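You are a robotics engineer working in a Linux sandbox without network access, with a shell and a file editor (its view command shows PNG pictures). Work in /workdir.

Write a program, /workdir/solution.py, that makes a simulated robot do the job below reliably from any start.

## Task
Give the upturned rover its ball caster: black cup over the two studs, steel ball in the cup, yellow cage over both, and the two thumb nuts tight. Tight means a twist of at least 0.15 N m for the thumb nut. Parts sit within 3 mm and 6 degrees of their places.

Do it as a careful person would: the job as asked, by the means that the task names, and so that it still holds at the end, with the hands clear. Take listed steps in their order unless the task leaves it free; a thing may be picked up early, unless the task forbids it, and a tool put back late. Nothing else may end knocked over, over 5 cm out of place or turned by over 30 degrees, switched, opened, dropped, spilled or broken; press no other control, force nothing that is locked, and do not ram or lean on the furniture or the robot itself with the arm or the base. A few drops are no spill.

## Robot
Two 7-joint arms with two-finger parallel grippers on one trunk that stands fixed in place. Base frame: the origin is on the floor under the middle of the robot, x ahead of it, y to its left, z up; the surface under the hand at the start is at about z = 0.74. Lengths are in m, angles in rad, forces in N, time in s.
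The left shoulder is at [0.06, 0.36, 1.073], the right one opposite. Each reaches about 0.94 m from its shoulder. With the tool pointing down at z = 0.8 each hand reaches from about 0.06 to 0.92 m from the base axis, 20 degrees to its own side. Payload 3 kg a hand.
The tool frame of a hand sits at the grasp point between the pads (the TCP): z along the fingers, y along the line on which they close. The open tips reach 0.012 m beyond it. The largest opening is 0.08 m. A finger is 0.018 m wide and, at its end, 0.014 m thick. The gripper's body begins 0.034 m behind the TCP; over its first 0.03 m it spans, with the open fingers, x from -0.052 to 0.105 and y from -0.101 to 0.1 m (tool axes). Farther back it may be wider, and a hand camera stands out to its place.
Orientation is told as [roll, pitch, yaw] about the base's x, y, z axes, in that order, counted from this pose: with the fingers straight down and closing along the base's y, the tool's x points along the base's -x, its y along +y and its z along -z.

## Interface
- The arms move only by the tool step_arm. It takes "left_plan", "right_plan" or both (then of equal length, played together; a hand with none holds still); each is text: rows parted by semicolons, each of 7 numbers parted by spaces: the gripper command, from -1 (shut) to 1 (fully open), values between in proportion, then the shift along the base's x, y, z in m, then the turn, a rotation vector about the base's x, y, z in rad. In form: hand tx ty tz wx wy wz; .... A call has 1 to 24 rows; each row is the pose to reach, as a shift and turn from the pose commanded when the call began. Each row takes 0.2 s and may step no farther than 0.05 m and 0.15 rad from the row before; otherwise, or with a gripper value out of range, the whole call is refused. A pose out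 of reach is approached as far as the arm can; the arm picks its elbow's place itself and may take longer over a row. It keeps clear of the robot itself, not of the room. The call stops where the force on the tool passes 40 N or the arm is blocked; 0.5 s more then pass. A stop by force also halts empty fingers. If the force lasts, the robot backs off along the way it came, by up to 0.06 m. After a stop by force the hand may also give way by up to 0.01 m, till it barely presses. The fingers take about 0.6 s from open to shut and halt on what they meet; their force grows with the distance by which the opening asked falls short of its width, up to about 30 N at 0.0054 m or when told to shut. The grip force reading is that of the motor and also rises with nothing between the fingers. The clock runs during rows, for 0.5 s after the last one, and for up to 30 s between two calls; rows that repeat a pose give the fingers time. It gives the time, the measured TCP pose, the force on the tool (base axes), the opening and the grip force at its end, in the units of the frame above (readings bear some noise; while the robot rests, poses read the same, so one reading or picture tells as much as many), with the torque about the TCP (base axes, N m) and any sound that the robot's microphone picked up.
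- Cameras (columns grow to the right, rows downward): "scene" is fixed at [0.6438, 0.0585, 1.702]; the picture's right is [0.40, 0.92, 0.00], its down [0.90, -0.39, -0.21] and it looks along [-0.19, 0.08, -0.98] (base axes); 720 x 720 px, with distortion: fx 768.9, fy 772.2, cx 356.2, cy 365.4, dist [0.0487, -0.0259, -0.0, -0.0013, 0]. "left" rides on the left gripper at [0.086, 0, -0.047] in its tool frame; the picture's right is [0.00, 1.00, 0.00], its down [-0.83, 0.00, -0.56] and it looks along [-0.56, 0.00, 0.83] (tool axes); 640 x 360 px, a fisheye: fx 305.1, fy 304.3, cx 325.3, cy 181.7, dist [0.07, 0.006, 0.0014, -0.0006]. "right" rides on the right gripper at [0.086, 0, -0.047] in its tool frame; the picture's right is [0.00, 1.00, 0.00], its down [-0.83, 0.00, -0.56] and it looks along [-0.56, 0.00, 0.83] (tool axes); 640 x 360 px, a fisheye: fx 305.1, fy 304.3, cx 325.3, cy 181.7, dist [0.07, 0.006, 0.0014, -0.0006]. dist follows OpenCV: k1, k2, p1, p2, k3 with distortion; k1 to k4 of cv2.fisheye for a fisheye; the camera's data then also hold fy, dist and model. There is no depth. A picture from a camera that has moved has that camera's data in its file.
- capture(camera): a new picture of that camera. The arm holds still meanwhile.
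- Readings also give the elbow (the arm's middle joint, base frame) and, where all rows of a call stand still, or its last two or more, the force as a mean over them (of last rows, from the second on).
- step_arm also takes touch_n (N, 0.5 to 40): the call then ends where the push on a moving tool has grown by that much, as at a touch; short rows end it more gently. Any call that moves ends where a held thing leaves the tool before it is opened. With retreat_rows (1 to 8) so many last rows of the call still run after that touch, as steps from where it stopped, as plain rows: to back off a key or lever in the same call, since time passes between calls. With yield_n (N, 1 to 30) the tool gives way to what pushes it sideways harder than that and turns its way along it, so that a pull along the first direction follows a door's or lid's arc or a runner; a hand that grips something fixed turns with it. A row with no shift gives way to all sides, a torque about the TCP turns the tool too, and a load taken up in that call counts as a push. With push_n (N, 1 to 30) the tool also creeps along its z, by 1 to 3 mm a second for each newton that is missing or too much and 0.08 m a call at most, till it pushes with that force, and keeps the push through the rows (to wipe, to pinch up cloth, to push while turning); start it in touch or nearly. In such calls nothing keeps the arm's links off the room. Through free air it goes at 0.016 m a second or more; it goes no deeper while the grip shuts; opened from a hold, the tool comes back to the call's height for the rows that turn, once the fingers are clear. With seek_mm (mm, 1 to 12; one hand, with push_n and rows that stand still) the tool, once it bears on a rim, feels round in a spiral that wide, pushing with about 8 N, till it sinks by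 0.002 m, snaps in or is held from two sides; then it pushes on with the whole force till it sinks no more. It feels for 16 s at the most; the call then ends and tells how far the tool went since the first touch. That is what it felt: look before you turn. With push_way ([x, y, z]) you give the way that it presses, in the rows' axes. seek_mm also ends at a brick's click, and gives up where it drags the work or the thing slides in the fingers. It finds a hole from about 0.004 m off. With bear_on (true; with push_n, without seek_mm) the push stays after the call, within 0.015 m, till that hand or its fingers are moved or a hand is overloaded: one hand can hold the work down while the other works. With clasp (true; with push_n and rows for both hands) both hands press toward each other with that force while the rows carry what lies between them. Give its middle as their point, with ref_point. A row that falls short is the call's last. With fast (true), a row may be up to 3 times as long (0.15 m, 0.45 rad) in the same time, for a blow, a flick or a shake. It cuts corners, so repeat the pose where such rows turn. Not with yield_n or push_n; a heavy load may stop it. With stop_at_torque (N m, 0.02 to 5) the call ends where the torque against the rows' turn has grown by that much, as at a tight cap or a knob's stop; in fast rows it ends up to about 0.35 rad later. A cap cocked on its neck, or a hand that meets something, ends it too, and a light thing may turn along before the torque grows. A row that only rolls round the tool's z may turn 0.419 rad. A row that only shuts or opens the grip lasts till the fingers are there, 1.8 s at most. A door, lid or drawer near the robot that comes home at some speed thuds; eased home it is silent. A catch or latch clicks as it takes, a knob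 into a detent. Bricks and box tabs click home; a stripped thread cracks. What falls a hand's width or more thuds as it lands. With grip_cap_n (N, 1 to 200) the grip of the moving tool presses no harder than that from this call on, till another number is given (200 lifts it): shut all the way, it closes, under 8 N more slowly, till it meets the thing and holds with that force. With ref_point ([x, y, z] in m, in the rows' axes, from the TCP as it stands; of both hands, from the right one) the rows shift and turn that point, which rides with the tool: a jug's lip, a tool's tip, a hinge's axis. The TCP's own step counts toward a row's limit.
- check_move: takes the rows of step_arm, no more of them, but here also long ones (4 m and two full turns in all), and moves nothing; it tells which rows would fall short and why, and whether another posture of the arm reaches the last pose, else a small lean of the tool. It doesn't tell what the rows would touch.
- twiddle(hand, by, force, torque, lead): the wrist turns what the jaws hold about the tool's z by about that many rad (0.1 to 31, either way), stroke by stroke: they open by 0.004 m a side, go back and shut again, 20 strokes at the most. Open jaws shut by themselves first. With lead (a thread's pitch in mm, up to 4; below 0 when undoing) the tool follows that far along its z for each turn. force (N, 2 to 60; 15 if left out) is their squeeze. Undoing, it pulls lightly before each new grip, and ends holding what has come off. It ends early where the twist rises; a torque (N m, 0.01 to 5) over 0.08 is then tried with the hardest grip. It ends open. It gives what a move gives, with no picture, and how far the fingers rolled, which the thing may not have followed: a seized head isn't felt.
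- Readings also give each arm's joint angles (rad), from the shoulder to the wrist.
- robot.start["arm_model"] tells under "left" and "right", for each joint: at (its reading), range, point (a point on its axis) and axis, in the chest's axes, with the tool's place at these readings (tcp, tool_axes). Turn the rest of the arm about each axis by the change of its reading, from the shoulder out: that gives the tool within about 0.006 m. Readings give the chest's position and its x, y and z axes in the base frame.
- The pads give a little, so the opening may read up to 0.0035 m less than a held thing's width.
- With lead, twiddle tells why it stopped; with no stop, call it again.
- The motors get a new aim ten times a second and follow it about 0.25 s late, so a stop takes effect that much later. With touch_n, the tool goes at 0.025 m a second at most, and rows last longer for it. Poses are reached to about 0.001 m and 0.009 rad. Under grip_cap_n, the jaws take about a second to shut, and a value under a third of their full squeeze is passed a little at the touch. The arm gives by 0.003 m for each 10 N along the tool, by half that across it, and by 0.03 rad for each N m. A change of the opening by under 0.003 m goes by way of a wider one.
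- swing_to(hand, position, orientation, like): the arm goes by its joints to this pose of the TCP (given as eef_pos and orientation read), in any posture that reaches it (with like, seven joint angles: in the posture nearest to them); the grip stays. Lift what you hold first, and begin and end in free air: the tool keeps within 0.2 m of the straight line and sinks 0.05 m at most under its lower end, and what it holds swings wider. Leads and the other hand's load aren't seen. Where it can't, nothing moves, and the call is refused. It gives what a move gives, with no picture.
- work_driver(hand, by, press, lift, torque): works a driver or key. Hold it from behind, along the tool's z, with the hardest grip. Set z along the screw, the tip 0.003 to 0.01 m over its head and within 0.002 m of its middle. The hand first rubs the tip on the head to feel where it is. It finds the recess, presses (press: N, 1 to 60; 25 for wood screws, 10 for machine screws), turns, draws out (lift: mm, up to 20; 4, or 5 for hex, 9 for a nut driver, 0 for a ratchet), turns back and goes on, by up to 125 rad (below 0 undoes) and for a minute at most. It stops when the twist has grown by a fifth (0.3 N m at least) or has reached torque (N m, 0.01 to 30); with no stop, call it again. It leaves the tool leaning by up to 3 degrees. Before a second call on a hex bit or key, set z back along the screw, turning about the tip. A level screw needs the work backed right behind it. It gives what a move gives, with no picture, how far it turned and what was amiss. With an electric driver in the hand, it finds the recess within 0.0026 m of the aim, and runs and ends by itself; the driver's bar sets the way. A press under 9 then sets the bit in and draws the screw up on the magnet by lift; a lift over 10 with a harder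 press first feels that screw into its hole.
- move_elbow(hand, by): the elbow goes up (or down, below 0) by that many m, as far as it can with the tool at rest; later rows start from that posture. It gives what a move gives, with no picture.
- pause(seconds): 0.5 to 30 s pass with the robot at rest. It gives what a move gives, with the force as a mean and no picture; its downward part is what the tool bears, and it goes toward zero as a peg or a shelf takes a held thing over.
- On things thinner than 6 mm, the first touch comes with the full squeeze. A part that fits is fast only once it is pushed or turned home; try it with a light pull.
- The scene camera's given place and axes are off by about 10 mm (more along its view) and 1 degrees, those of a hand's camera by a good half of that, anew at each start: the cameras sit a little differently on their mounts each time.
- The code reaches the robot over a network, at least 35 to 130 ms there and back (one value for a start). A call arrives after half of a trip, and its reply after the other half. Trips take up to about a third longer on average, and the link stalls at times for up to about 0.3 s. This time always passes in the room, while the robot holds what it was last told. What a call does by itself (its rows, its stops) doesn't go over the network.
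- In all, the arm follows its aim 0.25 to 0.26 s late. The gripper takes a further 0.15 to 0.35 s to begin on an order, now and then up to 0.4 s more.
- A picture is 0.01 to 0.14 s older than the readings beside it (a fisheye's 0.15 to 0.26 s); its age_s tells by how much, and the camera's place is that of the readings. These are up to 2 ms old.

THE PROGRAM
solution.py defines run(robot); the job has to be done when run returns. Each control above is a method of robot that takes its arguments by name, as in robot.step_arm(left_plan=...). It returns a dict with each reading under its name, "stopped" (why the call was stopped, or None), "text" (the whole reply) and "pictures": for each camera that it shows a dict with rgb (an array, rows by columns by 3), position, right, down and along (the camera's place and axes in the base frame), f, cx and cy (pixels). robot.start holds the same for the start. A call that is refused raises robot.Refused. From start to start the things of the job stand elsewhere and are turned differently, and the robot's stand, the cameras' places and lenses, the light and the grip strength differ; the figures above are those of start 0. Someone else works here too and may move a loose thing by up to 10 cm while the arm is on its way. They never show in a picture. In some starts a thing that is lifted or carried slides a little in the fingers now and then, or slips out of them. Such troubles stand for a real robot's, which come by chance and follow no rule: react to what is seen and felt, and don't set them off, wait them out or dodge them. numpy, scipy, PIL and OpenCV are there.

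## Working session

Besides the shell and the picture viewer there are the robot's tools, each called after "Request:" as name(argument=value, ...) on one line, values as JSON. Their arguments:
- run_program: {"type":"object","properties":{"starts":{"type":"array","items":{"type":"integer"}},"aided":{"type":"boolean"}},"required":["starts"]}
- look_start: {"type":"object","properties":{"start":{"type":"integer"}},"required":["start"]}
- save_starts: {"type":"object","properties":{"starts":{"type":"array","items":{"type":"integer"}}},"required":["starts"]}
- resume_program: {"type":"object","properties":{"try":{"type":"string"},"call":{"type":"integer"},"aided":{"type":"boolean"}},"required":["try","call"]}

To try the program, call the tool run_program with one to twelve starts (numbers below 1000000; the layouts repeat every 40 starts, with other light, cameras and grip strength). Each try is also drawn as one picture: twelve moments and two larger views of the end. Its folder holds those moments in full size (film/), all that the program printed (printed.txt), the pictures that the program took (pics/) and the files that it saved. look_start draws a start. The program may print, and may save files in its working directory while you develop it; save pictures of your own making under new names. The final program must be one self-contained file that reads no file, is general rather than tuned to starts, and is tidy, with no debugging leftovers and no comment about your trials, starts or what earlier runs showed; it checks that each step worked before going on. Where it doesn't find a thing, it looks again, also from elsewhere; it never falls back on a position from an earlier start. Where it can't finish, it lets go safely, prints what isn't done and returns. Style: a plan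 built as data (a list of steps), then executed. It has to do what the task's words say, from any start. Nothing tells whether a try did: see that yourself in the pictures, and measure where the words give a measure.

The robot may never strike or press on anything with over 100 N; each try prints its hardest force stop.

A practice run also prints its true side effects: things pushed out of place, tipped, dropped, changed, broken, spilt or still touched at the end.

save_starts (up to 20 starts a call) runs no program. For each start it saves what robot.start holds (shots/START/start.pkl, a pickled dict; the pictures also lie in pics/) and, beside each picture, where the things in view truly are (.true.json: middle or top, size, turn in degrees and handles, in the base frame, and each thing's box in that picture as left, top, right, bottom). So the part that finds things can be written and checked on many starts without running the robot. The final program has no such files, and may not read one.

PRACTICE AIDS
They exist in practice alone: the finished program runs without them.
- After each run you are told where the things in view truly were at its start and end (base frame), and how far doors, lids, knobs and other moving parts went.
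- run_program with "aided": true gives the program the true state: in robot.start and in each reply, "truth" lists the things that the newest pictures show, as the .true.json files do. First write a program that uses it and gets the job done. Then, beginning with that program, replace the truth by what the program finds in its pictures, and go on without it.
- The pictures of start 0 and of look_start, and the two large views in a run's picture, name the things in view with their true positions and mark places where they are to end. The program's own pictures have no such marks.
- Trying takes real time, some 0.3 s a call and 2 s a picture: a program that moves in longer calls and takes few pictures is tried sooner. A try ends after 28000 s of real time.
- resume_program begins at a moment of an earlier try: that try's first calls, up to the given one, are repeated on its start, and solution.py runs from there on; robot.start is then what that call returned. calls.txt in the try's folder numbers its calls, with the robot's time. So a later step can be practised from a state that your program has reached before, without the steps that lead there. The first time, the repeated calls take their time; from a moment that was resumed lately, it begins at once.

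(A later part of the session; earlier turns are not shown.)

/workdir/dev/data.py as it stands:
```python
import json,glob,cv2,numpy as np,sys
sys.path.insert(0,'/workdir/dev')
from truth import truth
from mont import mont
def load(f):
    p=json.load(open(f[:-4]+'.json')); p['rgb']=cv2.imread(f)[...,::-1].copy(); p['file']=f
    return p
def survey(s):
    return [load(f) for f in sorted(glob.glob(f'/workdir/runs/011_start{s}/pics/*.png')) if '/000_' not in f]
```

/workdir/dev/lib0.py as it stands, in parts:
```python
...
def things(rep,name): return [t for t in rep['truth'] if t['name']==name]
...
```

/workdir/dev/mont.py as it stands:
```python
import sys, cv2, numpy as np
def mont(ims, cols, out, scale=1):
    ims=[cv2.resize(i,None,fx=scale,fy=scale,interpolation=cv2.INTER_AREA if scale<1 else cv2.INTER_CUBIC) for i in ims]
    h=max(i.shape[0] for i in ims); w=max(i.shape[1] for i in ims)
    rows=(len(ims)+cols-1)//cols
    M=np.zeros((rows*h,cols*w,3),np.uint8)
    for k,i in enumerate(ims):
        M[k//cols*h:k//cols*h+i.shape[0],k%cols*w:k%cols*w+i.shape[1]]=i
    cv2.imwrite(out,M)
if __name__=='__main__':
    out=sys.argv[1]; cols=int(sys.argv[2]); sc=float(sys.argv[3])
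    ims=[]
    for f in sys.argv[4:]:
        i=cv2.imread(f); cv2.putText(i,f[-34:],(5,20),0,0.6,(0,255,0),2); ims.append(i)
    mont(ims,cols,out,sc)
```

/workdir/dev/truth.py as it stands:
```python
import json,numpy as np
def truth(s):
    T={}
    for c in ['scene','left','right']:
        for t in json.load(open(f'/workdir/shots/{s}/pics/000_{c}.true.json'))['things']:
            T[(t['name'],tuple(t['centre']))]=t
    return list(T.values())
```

View /workdir/dev/m1.png

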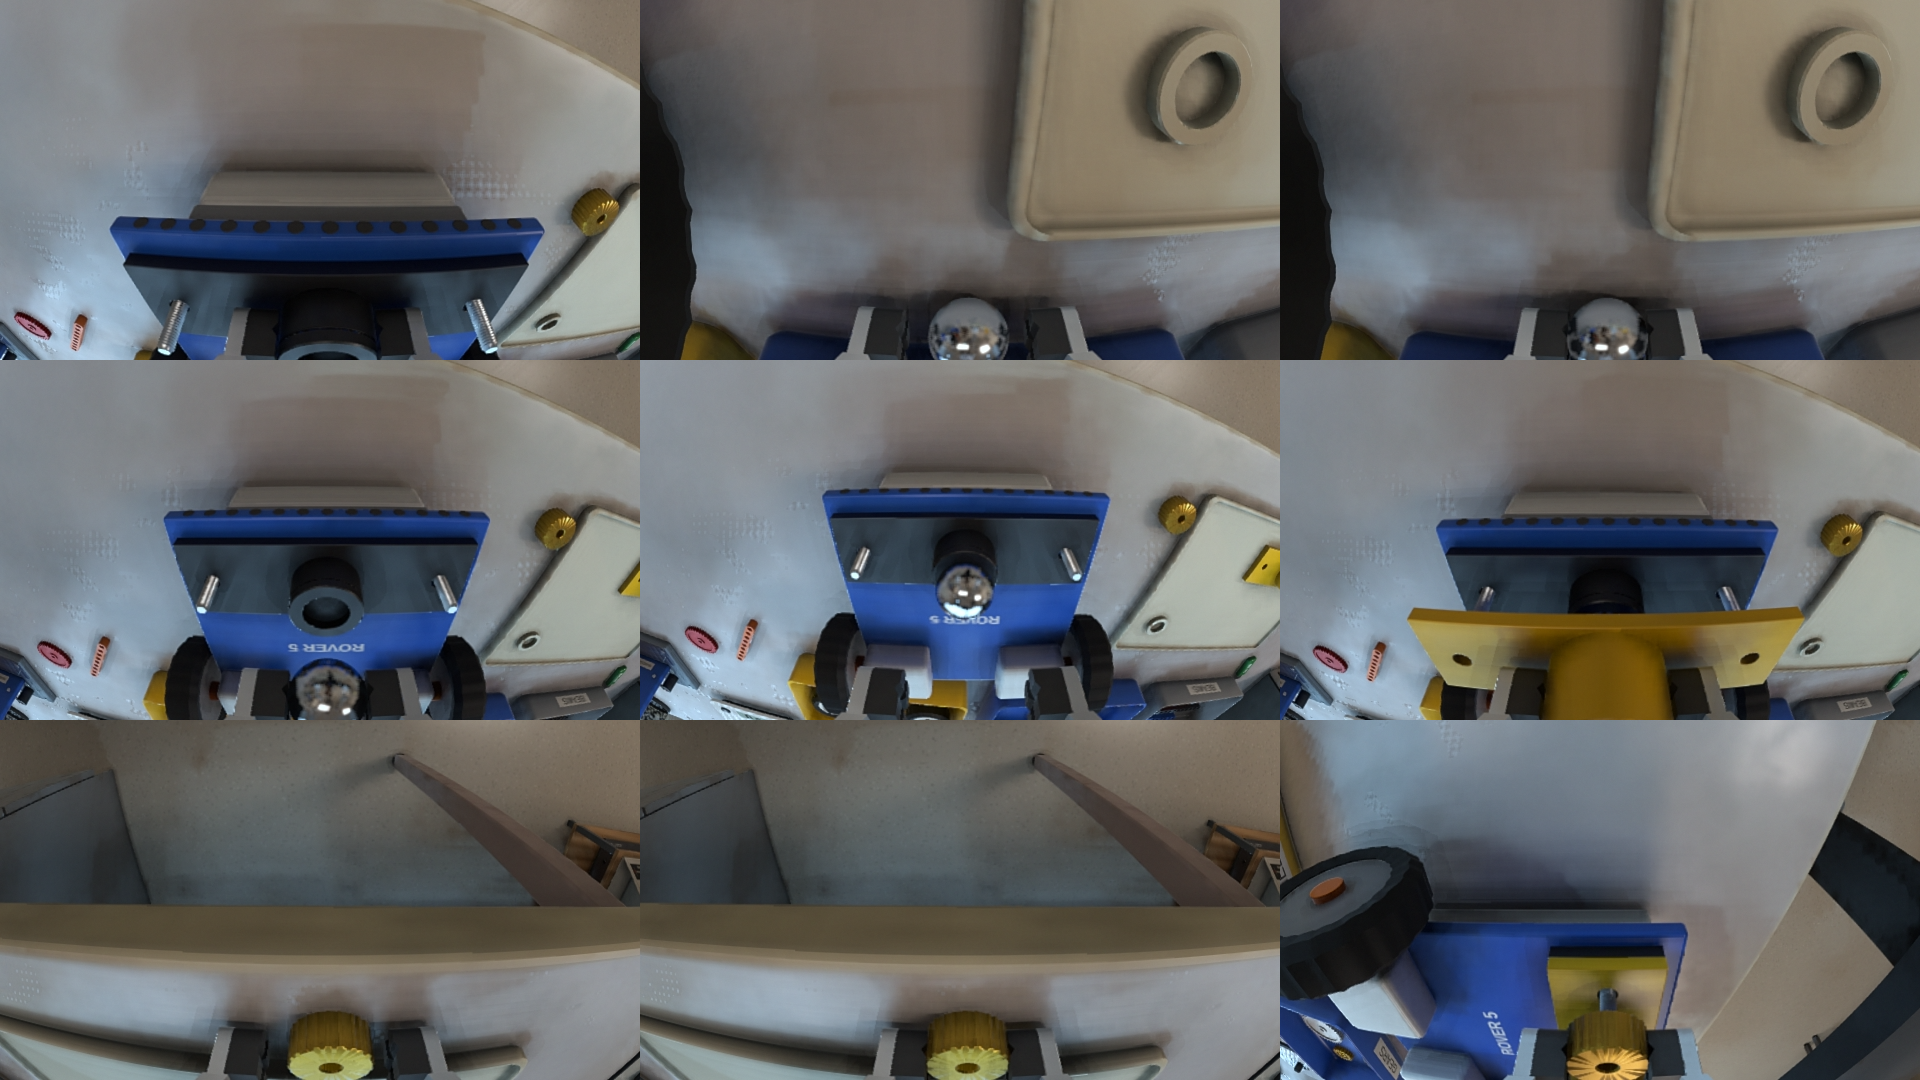

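```bash
cd /workdir; cat > dev/src/a_head.py <<'EOF'
"""Fit the ball caster to the upturned rover.

The cameras survey the table, models of the parts are fitted to the edges in close views,
and every approach is guarded by touch.  The job is a list of steps (see make_plan); each
step checks its own result and is tried again when it fails.
"""
from collections import namedtuple

import cv2
import numpy as np
from scipy.spatial.transform import Rotation

# ---------------------------------------------------------------- measures (m, rad, N)

TABLE_Z = 0.74
BOARD_HEIGHT = 0.005

# The rover's frame lies on its deck midway between the studs; x runs through both studs
# and y toward the motors.
DECK_HEIGHT, DECK_THICKNESS = 0.050, 0.008
DECK_HALF_WIDTH, DECK_FRONT, DECK_BACK = 0.071, -0.0298, 0.1335
STUD_X, STUD_RADIUS, STUD_HEIGHT = 0.052, 0.0029, 0.024
MOTOR_X, MOTOR_Y, MOTOR_HALF_X, MOTOR_HALF_Y, MOTOR_HEIGHT = 0.047, 0.110, 0.021, 0.021, 0.028
WHEEL_X, WHEEL_HALF_WIDTH, WHEEL_RADIUS, WHEEL_TOP = 0.088, 0.010, 0.032, 0.045

# Cup, cage and nut have their frames in the middle of their undersides, the ball at its foot.
PLATE_HALF_LENGTH, PLATE_HALF_WIDTH, PLATE_THICKNESS = 0.0657, 0.0208, 0.006
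HOLE_RADIUS = 0.0036
Boss = namedtuple("Boss", "radius bore top")
BOSS = {"cup": Boss(0.0149, 0.0094, 0.024), "cage": Boss(0.0192, 0.0112, 0.036)}
NUT_RADIUS, NUT_BORE, NUT_HEIGHT = 0.0125, 0.0034, 0.013
BALL_RADIUS = 0.0125

SHOULDER = {"left": np.array([0.06, 0.36, 1.073]), "right": np.array([0.06, -0.36, 1.073])}
FULL_OPENING = 0.08
UP = np.array([0.0, 0.0, 1.0])


class Setback(Exception):
    """An action did not have the effect that it should have had."""


# ---------------------------------------------------------------- geometry

def rotation(vector):
    return Rotation.from_rotvec(vector).as_matrix()


def rotation_vector(matrix):
    return Rotation.from_matrix(matrix).as_rotvec()


def heading(angle):
    return np.stack([np.cos(angle), np.sin(angle), np.zeros_like(angle)], axis=-1)


def bearing(vector):
    return float(np.arctan2(vector[1], vector[0]))


def wrap(angle, period=2 * np.pi):
    return (angle + period / 2) % period - period / 2


def at_height(point, z):
    return np.array([point[0], point[1], z])


def flat_distance(a, b):
    return float(np.hypot(a[0] - b[0], a[1] - b[1]))


class Pose:
    """A frame: its origin and, as columns, its axes."""

    def __init__(self, origin, axes=None):
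        self.origin = np.array(origin, float)
        self.axes = np.eye(3) if axes is None else axes

    @staticmethod
    def turned(origin, yaw, lean=0.0):
        """A frame turned about the vertical and then leant about its own y."""
        return Pose(origin, rotation(yaw * UP) @ rotation([0.0, lean, 0.0]))

    def __matmul__(self, other):
        return Pose(self.to_world(other.origin), self.axes @ other.axes)

    def inverse(self):
        return Pose(-self.axes.T @ self.origin, self.axes.T)

    def to_world(self, points):
        return np.asarray(points) @ self.axes.T + self.origin

    def to_local(self, points):
        return (np.asarray(points) - self.origin) @ self.axes

    def nudged(self, change):
        """The frame shifted by change[:3] and turned by change[3:], in its own axes."""
        return self @ Pose(change[:3], rotation(change[3:]))

    def shifted(self, shift):
        return Pose(self.origin + shift, self.axes)

    @property
    def yaw(self):
        return bearing(self.axes[:, 0])

    @property
    def slant(self):
        return float(np.arccos(np.clip(self.axes[2, 2], -1.0, 1.0)))


# ---------------------------------------------------------------- shapes

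Solid = namedtuple("Solid", "x y half_x half_y bottom top is_round")


def box(x, y, half_x, half_y, bottom, top):
    return Solid(x, y, half_x, half_y, bottom, top, False)


def cylinder(x, y, radius, bottom, top):
    return Solid(x, y, radius, radius, bottom, top, True)


def sideways_distance(solid, x, y):
    """How far points lie outside the solid as seen from above (below 0: inside)."""
    if solid.is_round:
        return np.hypot(x - solid.x, y - solid.y) - solid.half_x
    return np.maximum(abs(x - solid.x) - solid.half_x, abs(y - solid.y) - solid.half_y)


def solid_points(solid, spacing):
    """A lattice of points that fills the solid's bounding box."""
    spans = [(solid.x - solid.half_x, solid.x + solid.half_x),
             (solid.y - solid.half_y, solid.y + solid.half_y), (solid.bottom, solid.top)]
    ticks = [np.linspace(low, high, int((high - low) / spacing) + 2) for low, high in spans]
    return np.stack(np.meshgrid(*ticks), axis=-1).reshape(-1, 3)


DECK = box(0.0, (DECK_FRONT + DECK_BACK) / 2, DECK_HALF_WIDTH, (DECK_BACK - DECK_FRONT) / 2,
           -DECK_THICKNESS, 0.0)
STUDS = [cylinder(side * STUD_X, 0.0, STUD_RADIUS, 0.0, STUD_HEIGHT) for side in (-1, 1)]
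MOTORS = [box(side * MOTOR_X, MOTOR_Y, MOTOR_HALF_X, MOTOR_HALF_Y, 0.0, MOTOR_HEIGHT)
          for side in (-1, 1)]
WHEELS = [box(side * WHEEL_X, MOTOR_Y, WHEEL_HALF_WIDTH, WHEEL_RADIUS,
              WHEEL_TOP - 2 * WHEEL_RADIUS, WHEEL_TOP) for side in (-1, 1)]
PLATE = box(0.0, 0.0, PLATE_HALF_LENGTH, PLATE_HALF_WIDTH, 0.0, PLATE_THICKNESS)
SOLIDS = {
    "rover": [DECK, *STUDS, *MOTORS, *WHEELS],
    "cup": [PLATE, cylinder(0.0, 0.0, BOSS["cup"].radius, PLATE_THICKNESS, BOSS["cup"].top)],
    "cage": [PLATE, cylinder(0.0, 0.0, BOSS["cage"].radius, PLATE_THICKNESS, BOSS["cage"].top)],
    "nut": [cylinder(0.0, 0.0, NUT_RADIUS, 0.0, NUT_HEIGHT)],
    "ball": [cylinder(0.0, 0.0, 0.7 * BALL_RADIUS, 0.3 * BALL_RADIUS, 1.7 * BALL_RADIUS)],
}

# A hand's frame is at its grasp point; with the fingers down, z is up, the fingers close
# along y and the camera is on the side of -x.
PALM = box(-0.0265, 0.0, 0.0785, 0.101, 0.034, 0.064)


def finger_solids(opening):
    return [box(0.0, side * (opening + thickness) / 2, 0.009, thickness / 2, bottom, top)
            for side in (-1, 1)
            for thickness, bottom, top in ((0.016, -0.012, 0.006), (0.024, 0.006, 0.034))]


class Thing:
    """The rover or a part, where it is believed to be."""

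    def __init__(self, kind, pose):
        self.kind = kind
        self.pose = pose

    @property
    def position(self):
        return self.pose.origin

    def distance(self, points):
        x, y, z = np.moveaxis(self.pose.to_local(points), -1, 0)
        return np.min([np.maximum(sideways_distance(solid, x, y),
                                  np.maximum(solid.bottom - z, z - solid.top))
                       for solid in SOLIDS[self.kind]], axis=0)

    def sideways_distance(self, points):
        x, y, _ = np.moveaxis(self.pose.to_local(points), -1, 0)
        return np.min([sideways_distance(solid, x, y) for solid in SOLIDS[self.kind]], axis=0)


EOF
cat > dev/src/b_vision.py <<'EOF'
# ---------------------------------------------------------------- pictures

class Mount:
    """How a camera really sits, as a nudge from where it is said to sit."""

    def __init__(self):
        self.error = np.zeros(6)
        self.calibrated = False


class Grid:
    """Square cells over the table; rows run along x and columns along y."""

    def __init__(self, low, high, step):
        self.low, self.step = np.array(low[:2]), step
        ticks = [np.arange(low[axis], high[axis] + step / 2, step) for axis in (0, 1)]
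        self.x, self.y = np.meshgrid(*ticks, indexing="ij")

    @staticmethod
    def around(centre, radius, step):
        return Grid(centre - radius, centre + radius, step)

    def points(self, z):
        return np.stack([self.x, self.y, np.full_like(self.x, z)], axis=-1)

    def read(self, values, points):
        cells = np.rint((points[..., :2] - self.low) / self.step).astype(int)
        cells = np.clip(cells, 0, np.array(self.x.shape) - 1)
        return values[cells[..., 0], cells[..., 1]]

    def disc(self, radius):
        size = 2 * int(round(radius / self.step)) + 1
        return cv2.getStructuringElement(cv2.MORPH_ELLIPSE, (size, size))


class View:
    """A picture and the camera that took it."""

    def __init__(self, picture, mount):
        self.rgb = np.asarray(picture["rgb"], np.float32)
        self.lens = picture
        self.mount = mount
        self.stated_pose = Pose(picture["position"], np.column_stack(
            [picture["right"], picture["down"], picture["along"]]))
        self.usable = np.zeros(self.rgb.shape[:2], np.uint8)
        self.usable[3:-3, 3:-3] = 1

    @property
    def pose(self):
        return self.stated_pose.nudged(self.mount.error)

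    def project(self, points, pose=None):
        x, y, z = np.moveaxis((pose or self.pose).to_local(points), -1, 0)
        off_axis = np.hypot(x, y) + 1e-12
        angle = np.arctan2(off_axis, z)
        k = self.lens["dist"]
        if self.lens["model"] == "fisheye":
            angle = np.minimum(angle, 1.5)
            radius = angle * np.polyval([k[3], k[2], k[1], k[0], 1.0], angle ** 2)
        else:
            slope = np.tan(np.minimum(angle, 0.9))
            radius = slope * np.polyval([k[4], k[1], k[0], 1.0], slope ** 2)
        return np.stack([self.lens["cx"] + self.lens["f"] * radius * x / off_axis,
                         self.lens["cy"] + self.lens["fy"] * radius * y / off_axis], axis=-1)

    def colours(self, pixels):
        pixels = pixels.astype(np.float32)
        return cv2.remap(self.rgb, pixels[..., 0], pixels[..., 1], cv2.INTER_CUBIC,
                         borderMode=cv2.BORDER_REPLICATE).clip(0, 255)

    def shows(self, pixels):
        cells = np.clip(np.rint(pixels).astype(int), 0, np.array(self.usable.shape[::-1]) - 1)
        return self.usable[cells[..., 1], cells[..., 0]] > 0

    def blank(self, pose, solids):
        """Stop using the part of the picture that these solids cover."""
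        margin = 5 if self.mount.calibrated else 50
        for solid in solids:
            pixels = self.project(pose.to_world(solid_points(solid, 0.02)))
            hull = cv2.convexHull(np.rint(pixels).astype(np.int32))
            cv2.fillConvexPoly(self.usable, hull, 0)
            cv2.polylines(self.usable, [hull], True, 0, margin)

    def from_above(self, grid, z):
        """The picture laid onto a level grid, and which cells it shows."""
        pixels = self.project(grid.points(z))
        return self.colours(pixels), self.shows(pixels)


# ---------------------------------------------------------------- outlines

# An outline runs anticlockwise as the camera sees it.  Its cue weighs red, green and blue so
# that the inside exceeds the outside; with no cue any contrast will do.
Outline = namedtuple("Outline", "points tangents cues")
BLUE, YELLOW = np.array([-0.7, -0.3, 1.0]), np.array([0.6, 0.4, -1.0])
DARK, ANY = np.array([-0.15, -0.25, -0.6]), np.zeros(3)
EDGE_SPACING = 0.002


def outline(points, tangents, cue):
    return Outline(points, np.broadcast_to(tangents, points.shape),
                   np.broadcast_to(cue, points.shape))


def line(start, end, cue, trim):
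    start, end = np.array(start), np.array(end)
    length = np.linalg.norm(end - start)
    tangent = (end - start) / length
    along = np.linspace(trim, length - trim, max(2, int((length - 2 * trim) / EDGE_SPACING)))
    return outline(start + along[:, None] * tangent, tangent, cue)


def arc(centre, radius, cue, start=0.0, end=2 * np.pi):
    count = max(2, int((end - start) * max(radius / EDGE_SPACING * 1.3, 3.0)))
    angles = start + (np.arange(count) + 0.5) / count * (end - start)
    return outline(centre + radius * heading(angles), heading(angles + np.pi / 2), cue)


def box_outlines(solid, eye, cue, trim, with_creases=False):
    """The box's silhouette and, if asked for, the top edges of the sides that face the eye."""
    signs = np.array([(1, -1), (1, 1), (-1, 1), (-1, -1)])
    corners = signs * (solid.half_x, solid.half_y) + (solid.x, solid.y)
    outlines = []
    for side, (start, end) in enumerate(zip(corners, np.roll(corners, -1, axis=0))):
        facing = (eye[:2] - start) @ heading(side * np.pi / 2)[:2] / (eye[2] - solid.top)
        z = solid.bottom if facing > 0 else solid.top
        outlines.append(line([*start, z], [*end, z], cue, trim))
        if with_creases and facing > 0.6:
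            outlines.append(line([*start, solid.top], [*end, solid.top], ANY, trim))
    return outlines


def cylinder_outlines(solid, eye, cue, trim):
    """The far rim, the two flanks and the near foot."""
    foot, top = (np.array([solid.x, solid.y, z]) for z in (solid.bottom, solid.top))
    radius, toward, span = solid.half_x, bearing(eye - foot), flat_distance(eye, foot)
    if span <= radius:
        return [arc(top, radius, cue)]
    half = np.arccos(radius / span)
    right, left = radius * heading(toward + half), radius * heading(toward - half)
    return [arc(top, radius, cue, toward + half, toward - half + 2 * np.pi),
            line(foot + right, top + right, cue, trim), line(top + left, foot + left, cue, trim),
            arc(foot, radius, cue, toward - half, toward + half)]


def ball_outline(eye):
    centre = BALL_RADIUS * UP
    span = np.linalg.norm(eye - centre)
    toward = (eye - centre) / span
    across = np.cross(toward, [1.0, 1.0, 0.0])
    across /= np.linalg.norm(across)
    axes = np.array([across, np.cross(toward, across), toward])
    rise = BALL_RADIUS ** 2 / span
    rim = arc(rise * UP, np.sqrt(BALL_RADIUS ** 2 - rise ** 2), ANY)
    return outline(centre + rim.points @ axes, rim.tangents @ axes, ANY)


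def outlines_of(kind, eye):
    """The edges of a thing as seen from the eye, all in the thing's own frame."""
    if kind == "rover":
        parts = box_outlines(DECK, eye, BLUE, 0.004)
        for stud in STUDS:
            parts += cylinder_outlines(stud, eye, ANY, 0.002)[1:3]
        for motor in MOTORS:
            parts += box_outlines(motor, eye, ANY, 0.008)
    elif kind == "nut":
        parts = cylinder_outlines(SOLIDS[kind][0], eye, YELLOW, 0.002)
        parts.append(arc(NUT_HEIGHT * UP, NUT_BORE, -YELLOW + 2 * DARK))
    elif kind == "ball":
        parts = [ball_outline(eye)]
    else:
        cue = DARK if kind == "cup" else YELLOW
        parts = box_outlines(PLATE, eye, cue, 0.003, with_creases=True)
        parts += cylinder_outlines(SOLIDS[kind][1], eye, ANY, 0.002)[:3]
        parts.append(arc(BOSS[kind].top * UP, BOSS[kind].bore, ANY))
        parts += [arc(np.array([stud.x, 0.0, PLATE_THICKNESS]), HOLE_RADIUS, ANY)
                  for stud in STUDS]
    return Outline(*(np.concatenate(column) for column in zip(*parts)))


# ---------------------------------------------------------------- fitting models to edges

Edges = namedtuple("Edges", "view points pixels normals expected")
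Fit = namedtuple("Fit", "pose support")
FAINTEST_EDGE = 0.05

# How far a fit may expect to move a thing along and about its own axes.
HELD_STILL = 1e-6
ON_TABLE = np.array([0.02, 0.02, HELD_STILL, HELD_STILL, HELD_STILL, 0.2])
MOUNT_SPREAD = np.array([0.006, 0.006, 0.006, 0.012, 0.012, 0.012])


def in_sight(points, eye, things):
    """Which points are hidden from the eye by none of the things."""
    steps = np.geomspace(0.002, 0.14, 36)
    rays = (eye - points) / np.linalg.norm(eye - points, axis=1, keepdims=True)
    path = points[:, None] + steps[:, None] * rays[:, None]
    seen = np.ones(len(points), bool)
    for thing in things:
        seen &= (thing.distance(path) > 0.02 * steps - 0.0004).all(axis=1)
    return seen


def find_edges(thing, view, others, reach):
    """The strongest edge within reach (pixels) across each visible point of the outlines."""
    eye = view.pose.origin
    model = outlines_of(thing.kind, thing.pose.to_local(eye))
    points = thing.pose.to_world(model.points)
    pixels = view.project(points)
    tangents = view.project(thing.pose.to_world(model.points + 1e-4 * model.tangents)) - pixels
    stride = np.linalg.norm(tangents, axis=1, keepdims=True) + 1e-12
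    tangents /= stride
    normals = np.column_stack([-tangents[:, 1], tangents[:, 0]])
    cued = model.cues.any(axis=1)
    visible = view.shows(pixels) & in_sight(points, eye, [thing, *others]) & (stride[:, 0] > 0.03)
    if reach > 3 and cued.any():
        visible &= cued

    offsets = np.arange(-reach - 1.0, reach + 1.1, 0.25)
    across = pixels[:, None] + offsets[:, None] * normals[:, None]
    profiles = np.mean([view.colours(across + side * tangents[:, None]) for side in (-1, 0, 1)], 0)
    steps = profiles[:, :-6] - profiles[:, 6:]
    offsets = offsets[3:-3]
    strength = np.where(cued[:, None], (steps * model.cues[:, None]).sum(axis=2),
                        np.sqrt((steps ** 2).mean(axis=2)))
    strength /= profiles.mean(axis=(1, 2))[:, None] + 30.0

    rows = np.arange(len(points))
    best = np.clip(strength.argmax(axis=1), 1, len(offsets) - 2)
    before, peak, after = (strength[rows, best + k] for k in (-1, 0, 1))
    found = visible & (peak > FAINTEST_EDGE) & (peak >= before) & (peak >= after)
    offset = offsets[best] + 0.125 * (before - after) / np.minimum(before - 2 * peak + after, -1e-9)
    return Edges(view, model.points[found], (pixels + offset[:, None] * normals)[found],
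                 normals[found], int(visible.sum()))


def fit(thing, views, spread, others=(), reaches=(9, 6, 3, 2, 2), calibrate=False):
    """Move a thing's model onto the edges in the views, and tell how much of it is there.

    With calibrate, the views' common mount is corrected along with it.
    """
    mount = views[0].mount
    others = [other for other in others if flat_distance(other.position, thing.position) < 0.25]
    spread = np.concatenate([spread, MOUNT_SPREAD]) if calibrate else spread
    state = np.concatenate([np.zeros(6), mount.error]) if calibrate else np.zeros(6)

    def misfit(state):
        pose = thing.pose.nudged(state[:6])
        gaps = []
        for seen in edges:
            camera = seen.view.stated_pose.nudged(state[6:]) if calibrate else None
            pixels = seen.view.project(pose.to_world(seen.points), camera)
            gaps.append(((pixels - seen.pixels) * seen.normals).sum(axis=1))
        return np.concatenate(gaps)

    for reach in reaches:
        guess = Thing(thing.kind, thing.pose.nudged(state[:6]))
        edges = [find_edges(guess, view, others, reach) for view in views]
        gaps = misfit(state)
        slopes = np.column_stack([(misfit(state + nudge) - gaps) / 1e-6
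                                  for nudge in 1e-6 * np.eye(len(state))])
        change = np.zeros_like(state)
        for scale in np.geomspace(reach, max(0.6, reach / 5), 8):
            weighted = slopes.T / (1 + ((gaps + slopes @ change) / scale) ** 2)
            change = -np.linalg.solve(weighted @ slopes + np.diag(spread ** -2.0),
                                      weighted @ gaps + state / spread ** 2)
        state = state + change
        if calibrate:
            mount.error = state[6:]

    agreeing = np.split(abs(misfit(state)) < 1.0, np.cumsum([len(seen.points) for seen in edges]))
    support = min(hits.sum() / max(seen.expected, 12) for hits, seen in zip(agreeing, edges))
    return Fit(thing.pose.nudged(state[:6]), float(support))


EOF
cat > dev/load.py <<'EOF'
import sys,glob
sys.path.insert(0,'/workdir/dev')
from data import *
import pickle,time
for f in sorted(glob.glob('/workdir/dev/src/*.py')): exec(compile(open(f).read(),f,'exec'))
np.set_printoptions(precision=4,suppress=True,linewidth=200)
def draw(view,things,others=(),scale=2,reach=2):
    im=cv2.resize(view.rgb[...,::-1].astype(np.uint8),None,fx=scale,fy=scale,interpolation=cv2.INTER_CUBIC)
    im[cv2.resize(view.usable,None,fx=scale,fy=scale,interpolation=cv2.INTER_NEAREST)==0]//=2
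    for t in things:
        eye=view.pose.origin; m=outlines_of(t.kind,t.pose.to_local(eye)); X=t.pose.to_world(m.points)
        u=view.project(X); ok=view.shows(u)&in_sight(X,eye,[t,*others])
        e=find_edges(t,view,others,reach)
        for q in u[ok]: cv2.circle(im,tuple(np.rint((q+.5)*scale-.5).astype(int).tolist()),1,(0,0,255),-1)
        for q in e.pixels: im[int(round((q[1]+.5)*scale-.5)),int(round((q[0]+.5)*scale-.5))]=(0,255,0)
    return im
EOF
cat > dev/t3.py <<'EOF'
from load import *
S=pickle.load(open('runs/005_start0/shots.pkl','rb'))
M=Mount()
def view(s,w=0.08):
    v=View(s[1],M); p,R=s[2]; v.blank(Pose(p,R@np.diag([-1,1,-1.])),finger_solids(w)); return v
ro=[view(s) for s in S if s[0]=='rover']
rover=Thing('rover',Pose.turned([.55123,-.00007,.79],-1.3901))
M.error=np.array([-0.0019,-0.0084,0.0023,-0.0089,0.0133,-0.0035]);M.calibrated=True
ro=[view(s) for s in S if s[0]=='rover']
for v in ro:
    t=time.time();f=fit(rover,[v],ON_TABLE);print(f.pose.origin,f.pose.yaw,f.support,time.time()-t)
f=fit(rover,ro,ON_TABLE,calibrate=True);print(f.pose.origin,f.pose.yaw,f.support,M.error)
rover.pose=f.pose
mont([draw(ro[i],[rover])[:,200:1150] for i in (2,3,7,9)],2,'dev/m1.png')
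EOF
python3 dev/t3.py
```

```text
[ 0.5515 -0.0002  0.79  ] -1.3859748232118994 0.6909620991253644 0.05201840400695801
[0.5523 0.0003 0.79  ] -1.387816820801538 0.6329479768786127 0.05049848556518555
[0.5545 0.0006 0.79  ] -1.388700243285198 0.6812080536912751 0.04964280128479004
[0.5517 0.0003 0.79  ] -1.3894582801434394 0.7564575645756457 0.0502011775970459
[0.5518 0.0008 0.79  ] -1.39468527388336 0.6314285714285715 0.04892158508300781
[0.5512 0.0001 0.79  ] -1.3899982970988107 0.6206896551724138 0.049345970153808594
[ 0.5533 -0.      0.79  ] -1.3879549086123395 0.6761904761904762 0.05081510543823242
[0.5521 0.0003 0.79  ] -1.3888934640958424 0.8654970760233918 0.05361223220825195
[0.5552 0.0008 0.79  ] -1.3888522519609199 0.4535211267605634 0.048779964447021484
[ 0.5515 -0.0005  0.79  ] -1.388558822957209 0.7138263665594855 0.04858088493347168
[ 0.5514 -0.0003  0.79  ] -1.389788525851266 0.7469135802469136 0.05187678337097168
[ 0.5517 -0.0001  0.79  ] -1.3914263954279007 0.40229885057471265 [-0.0019 -0.009   0.0026 -0.0124  0.0122 -0.0021]
```

View /workdir/dev/m1.png

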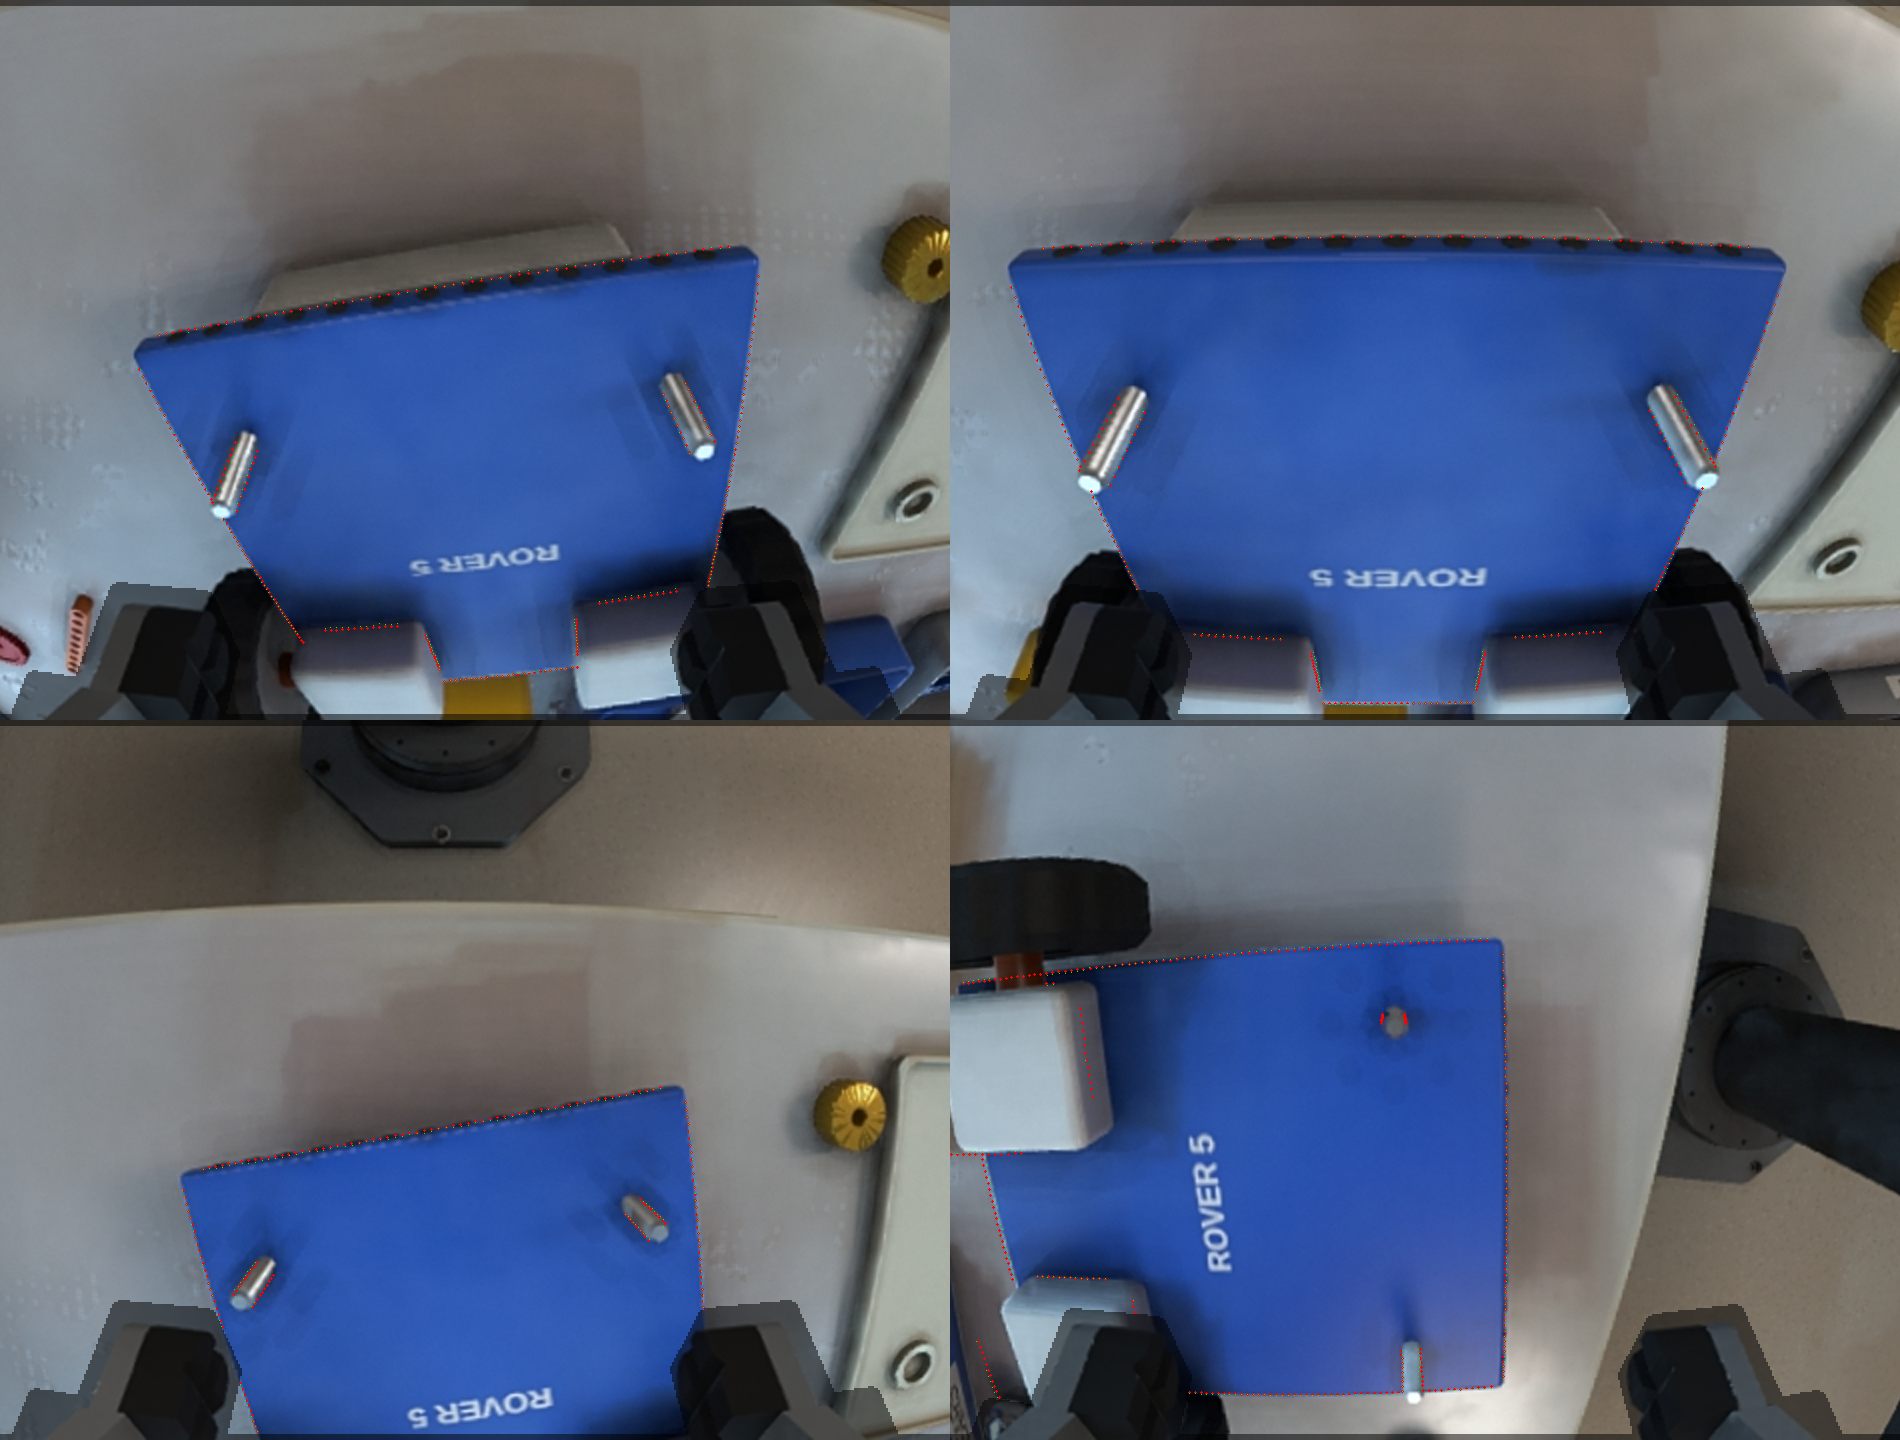

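```bash
cd /workdir; sed -i 's/^BLUE, YELLOW = np.array(\[-0.7, -0.3, 1.0\])/BLUE, YELLOW = np.array([-1.0, -0.3, 0.3])/' dev/src/b_vision.py
cat > dev/dims3.py <<'EOF'
from load import *
import re
src=open('dev/src/a_head.py').read(); vis=open('dev/src/b_vision.py').read()
cut=src.index('SHOULDER = ')
base={}; exec(src[:cut],base)
names=['DECK_THICKNESS','DECK_HALF_WIDTH','DECK_FRONT','DECK_BACK','STUD_X','STUD_RADIUS','MOTOR_X','MOTOR_Y','MOTOR_HALF_X','MOTOR_HALF_Y','MOTOR_HEIGHT','PLATE_HALF_LENGTH','PLATE_HALF_WIDTH','PLATE_THICKNESS','HOLE_RADIUS','NUT_RADIUS','NUT_BORE','NUT_HEIGHT']
D={n:base[n] for n in names}
D.update(MOTOR_Y=.108,MOTOR_HALF_Y=.0235)
for k in('cup','cage'):
    for f in base['Boss']._fields: D[k+f]=getattr(base['BOSS'][k],f)
rest=compile(src[cut:]+vis,'x','exec')
def env(D):
    g=dict(base); g.update(D); g['BOSS']={k:base['Boss'](*[D[k+f] for f in base['Boss']._fields]) for k in('cup','cage')}; exec(rest,g); return g
S=pickle.load(open('runs/005_start0/shots.pkl','rb'))
M=Mount(); M.error=np.array([-0.0019,-0.0084,0.0023,-0.0089,0.0133,-0.0035]);M.calibrated=True
def view(s,w=0.08):
    v=View(s[1],M); p,R=s[2]; v.blank(Pose(p,R@np.diag([-1,1,-1.])),finger_solids(w)); return v
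ro=[view(s) for s in S if s[0]=='rover']; pa=[view(s) for s in S if s[0]=='parts']
T=[('rover',[.55123,-.00007,.79,-1.3901],ro),('cup',[.6382,.3493,.745,-np.pi/2],pa),('cage',[.54845,.3494,.745,-np.pi/2],pa),('nut',[.483,.36,.74,0],pa),('nut',[.524,.154,.74,0],ro+pa)]
x=np.r_[list(D.values()),M.error,np.concatenate([np.array(t[1])[[0,1,3]] for t in T])]; n=len(D)
def things(x,g): return [g['Thing'](t[0],Pose.turned([*x[n+6+3*i:n+8+3*i],t[1][2]],x[n+8+3*i])) for i,t in enumerate(T)]
def res(x,reach,fixed=None):
    g=env(dict(zip(D,x))); M.error=x[n:n+6]; th=things(x,g); out=[]; keep=[]
    for t,(k,_,vs) in zip(th,T):
        for v in vs:
            if fixed is None:
                e=g['find_edges'](t,v,[o for o in th if o is not t and flat_distance(o.position,t.position)<.2],reach)
                m=g['outlines_of'](k,t.pose.to_local(v.pose.origin)).points
                idx=np.array([np.abs(m-p).sum(1).argmin() for p in e.points],int); keep.append((idx,e,t.pose.to_local(v.pose.origin)))
            else:
                idx,e,eye=fixed[len(out)]; m=g['outlines_of'](k,eye).points
            out.append(((v.project(t.pose.to_world(m[idx]))-e.pixels)*e.normals).sum(1))
    return np.concatenate(out),keep
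for reach in(3,3,3,3,2,2,2):
    r,keep=res(x,reach); J=np.array([(res(x+1e-9*e,reach,keep)[0]-r)/1e-9 for e in np.eye(len(x))]).T; J[abs(J)>1e5]=0; dx=0*x
    for _ in range(8):
        w=1/(1+((r+J@dx)/(reach/4))**2); dx=-np.linalg.solve(J.T@(w[:,None]*J)+1e4*np.eye(len(x)),J.T@(w*r))
    x+=dx; print(len(r),np.median(abs(r))*1.48,x[n:n+6])
print({k:round(v*1000,2) for k,v in zip(D,x.tolist())}); print(x[n+6:].reshape(-1,3))
EOF
python3 dev/dims3.py
```

```text
Traceback (most recent call last):
  File "/workdir/dev/dims3.py", line 35, in <module>
    r,keep=res(x,reach); J=np.array([(res(x+1e-9*e,reach,keep)[0]-r)/1e-9 for e in np.eye(len(x))]).T; J[abs(J)>1e5]=0; dx=0*x
                                      ~~~^^^^^^^^^^^^^^^^^^^^^
  File "/workdir/dev/dims3.py", line 32, in res
    out.append(((v.project(t.pose.to_world(m[idx]))-e.pixels)*e.normals).sum(1))
                                           ~^^^^^
IndexError: index 277 is out of bounds for axis 0 with size 277
```

```bash
cd /workdir; sed -i 's/^x=np.r_\[list(D.values()),/x=np.r_[np.array(list(D.values()))+np.random.rand(len(D))*1e-5,/' dev/dims3.py; python3 dev/dims3.py
```

```text
8650 0.6973932689496685 [-0.0019 -0.0086  0.0023 -0.0099  0.0129 -0.0037]
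8695 0.5504394784391275 [-0.0019 -0.0086  0.0023 -0.0098  0.0129 -0.0037]
8709 0.5464100577483223 [-0.0019 -0.0086  0.0023 -0.0098  0.0129 -0.0036]
8686 0.5491594657389215 [-0.0019 -0.0086  0.0023 -0.0099  0.013  -0.0036]
8512 0.5226932170631773 [-0.0019 -0.0086  0.0023 -0.0098  0.0131 -0.0035]
8577 0.5127058371330155 [-0.0019 -0.0087  0.0023 -0.0099  0.0132 -0.0034]
8682 0.510446959361038 [-0.0019 -0.0087  0.0023 -0.0099  0.013  -0.0035]
{'DECK_THICKNESS': 6.99, 'DECK_HALF_WIDTH': 71.04, 'DECK_FRONT': -29.71, 'DECK_BACK': 132.15, 'STUD_X': 51.98, 'STUD_RADIUS': 2.92, 'MOTOR_X': 46.19, 'MOTOR_Y': 112.07, 'MOTOR_HALF_X': 21.23, 'MOTOR_HALF_Y': 27.26, 'MOTOR_HEIGHT': 20.78, 'PLATE_HALF_LENGTH': 65.74, 'PLATE_HALF_WIDTH': 20.68, 'PLATE_THICKNESS': 6.16, 'HOLE_RADIUS': 3.59, 'NUT_RADIUS': 12.6, 'NUT_BORE': 3.39, 'NUT_HEIGHT': 12.88, 'cupradius': 14.96, 'cupbore': 9.42, 'cuptop': 24.06, 'cageradius': 19.19, 'cagebore': 11.23, 'cagetop': 36.12}
[[ 0.5512 -0.0001 -1.3909]
 [ 0.6384  0.3493 -1.5724]
 [ 0.5484  0.3494 -1.5708]
 [ 0.4832  0.36   -0.    ]
 [ 0.5245  0.1536  0.    ]]
```

```bash
cd /workdir; python3 - <<'EOF'
import re
p='dev/src/a_head.py'; s=open(p).read()
s=s.replace('DECK_HEIGHT, DECK_THICKNESS = 0.050, 0.008','DECK_HEIGHT, DECK_THICKNESS = 0.050, 0.007')
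s=s.replace('0.071, -0.0298, 0.1335','0.071, -0.0297, 0.1322')
s=s.replace('0.047, 0.110, 0.021, 0.021, 0.028','0.046, 0.107, 0.021, 0.022, 0.022')
s=s.replace('0.0657, 0.0208, 0.006','0.0657, 0.0207, 0.0061')
open(p,'w').write(s)
EOF
cat > dev/t3.py <<'EOF'
from load import *
S=pickle.load(open('runs/005_start0/shots.pkl','rb'))
M=Mount()
def view(s,w=0.08):
    v=View(s[1],M); p,R=s[2]; v.blank(Pose(p,R@np.diag([-1,1,-1.])),finger_solids(w)); return v
rover=Thing('rover',Pose.turned([.55123,-.00007,.79],-1.3905))
M.error=np.array([-0.0019,-0.0086,0.0023,-0.0099,0.0131,-0.0035]);M.calibrated=True
ro=[view(s) for s in S if s[0]=='rover']
for v in ro:
    t=time.time();f=fit(rover,[v],ON_TABLE);print(f.pose.origin,f.pose.yaw,f.support,time.time()-t)
ims=[]
for i in (0,1,4,5,9,10):
    v=ro[i]; im=draw(v,[rover],scale=2)
    for w in WHEELS:
        a=np.linspace(0,6.28,80)
        for sx in(-1,1):
            X=np.c_[np.full(80,w.x+sx*w.half_x),w.y+WHEEL_RADIUS*np.cos(a),WHEEL_TOP-WHEEL_RADIUS+WHEEL_RADIUS*np.sin(a)]
            for q in v.project(rover.pose.to_world(X)): cv2.circle(im,tuple(np.rint(q*2+.5).astype(int).tolist()),1,(0,255,255),-1)
    c=np.clip(v.project(rover.pose.to_world([0,.1,0]))*2,[320,240],[960,480]).astype(int); ims.append(im[c[1]-240:c[1]+240,c[0]-320:c[0]+320])
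mont(ims,3,'dev/m1.png')
EOF
python3 dev/t3.py
```

```text
[ 0.5511 -0.0003  0.79  ] -1.3896401122773288 0.8216374269005848 0.05138278007507324
[ 0.5511 -0.0001  0.79  ] -1.3910704900099544 0.7921348314606742 0.049568891525268555
[ 0.5507 -0.0003  0.79  ] -1.3899361948765194 0.6947040498442367 0.05007624626159668
[0.5512 0.0001 0.79  ] -1.3904259096655514 0.875 0.05594444274902344
[0.551  0.0004 0.79  ] -1.3880354143927889 0.7668539325842697 0.048877716064453125
[ 0.5511 -0.0001  0.79  ] -1.388122359053555 0.71875 0.052025556564331055
[ 0.5512 -0.0003  0.79  ] -1.3911332560537164 0.7699115044247787 0.05529594421386719
[ 0.5512 -0.      0.79  ] -1.3909941601556646 0.9289940828402367 0.061110734939575195
[ 0.5514 -0.0003  0.79  ] -1.390987421736955 0.6497175141242938 0.05560708045959473
[ 0.5513 -0.0005  0.79  ] -1.3897897648940822 0.7344262295081967 0.056008338928222656
[ 0.5514 -0.0002  0.79  ] -1.3890827986743197 0.7492354740061162 0.05759096145629883
```

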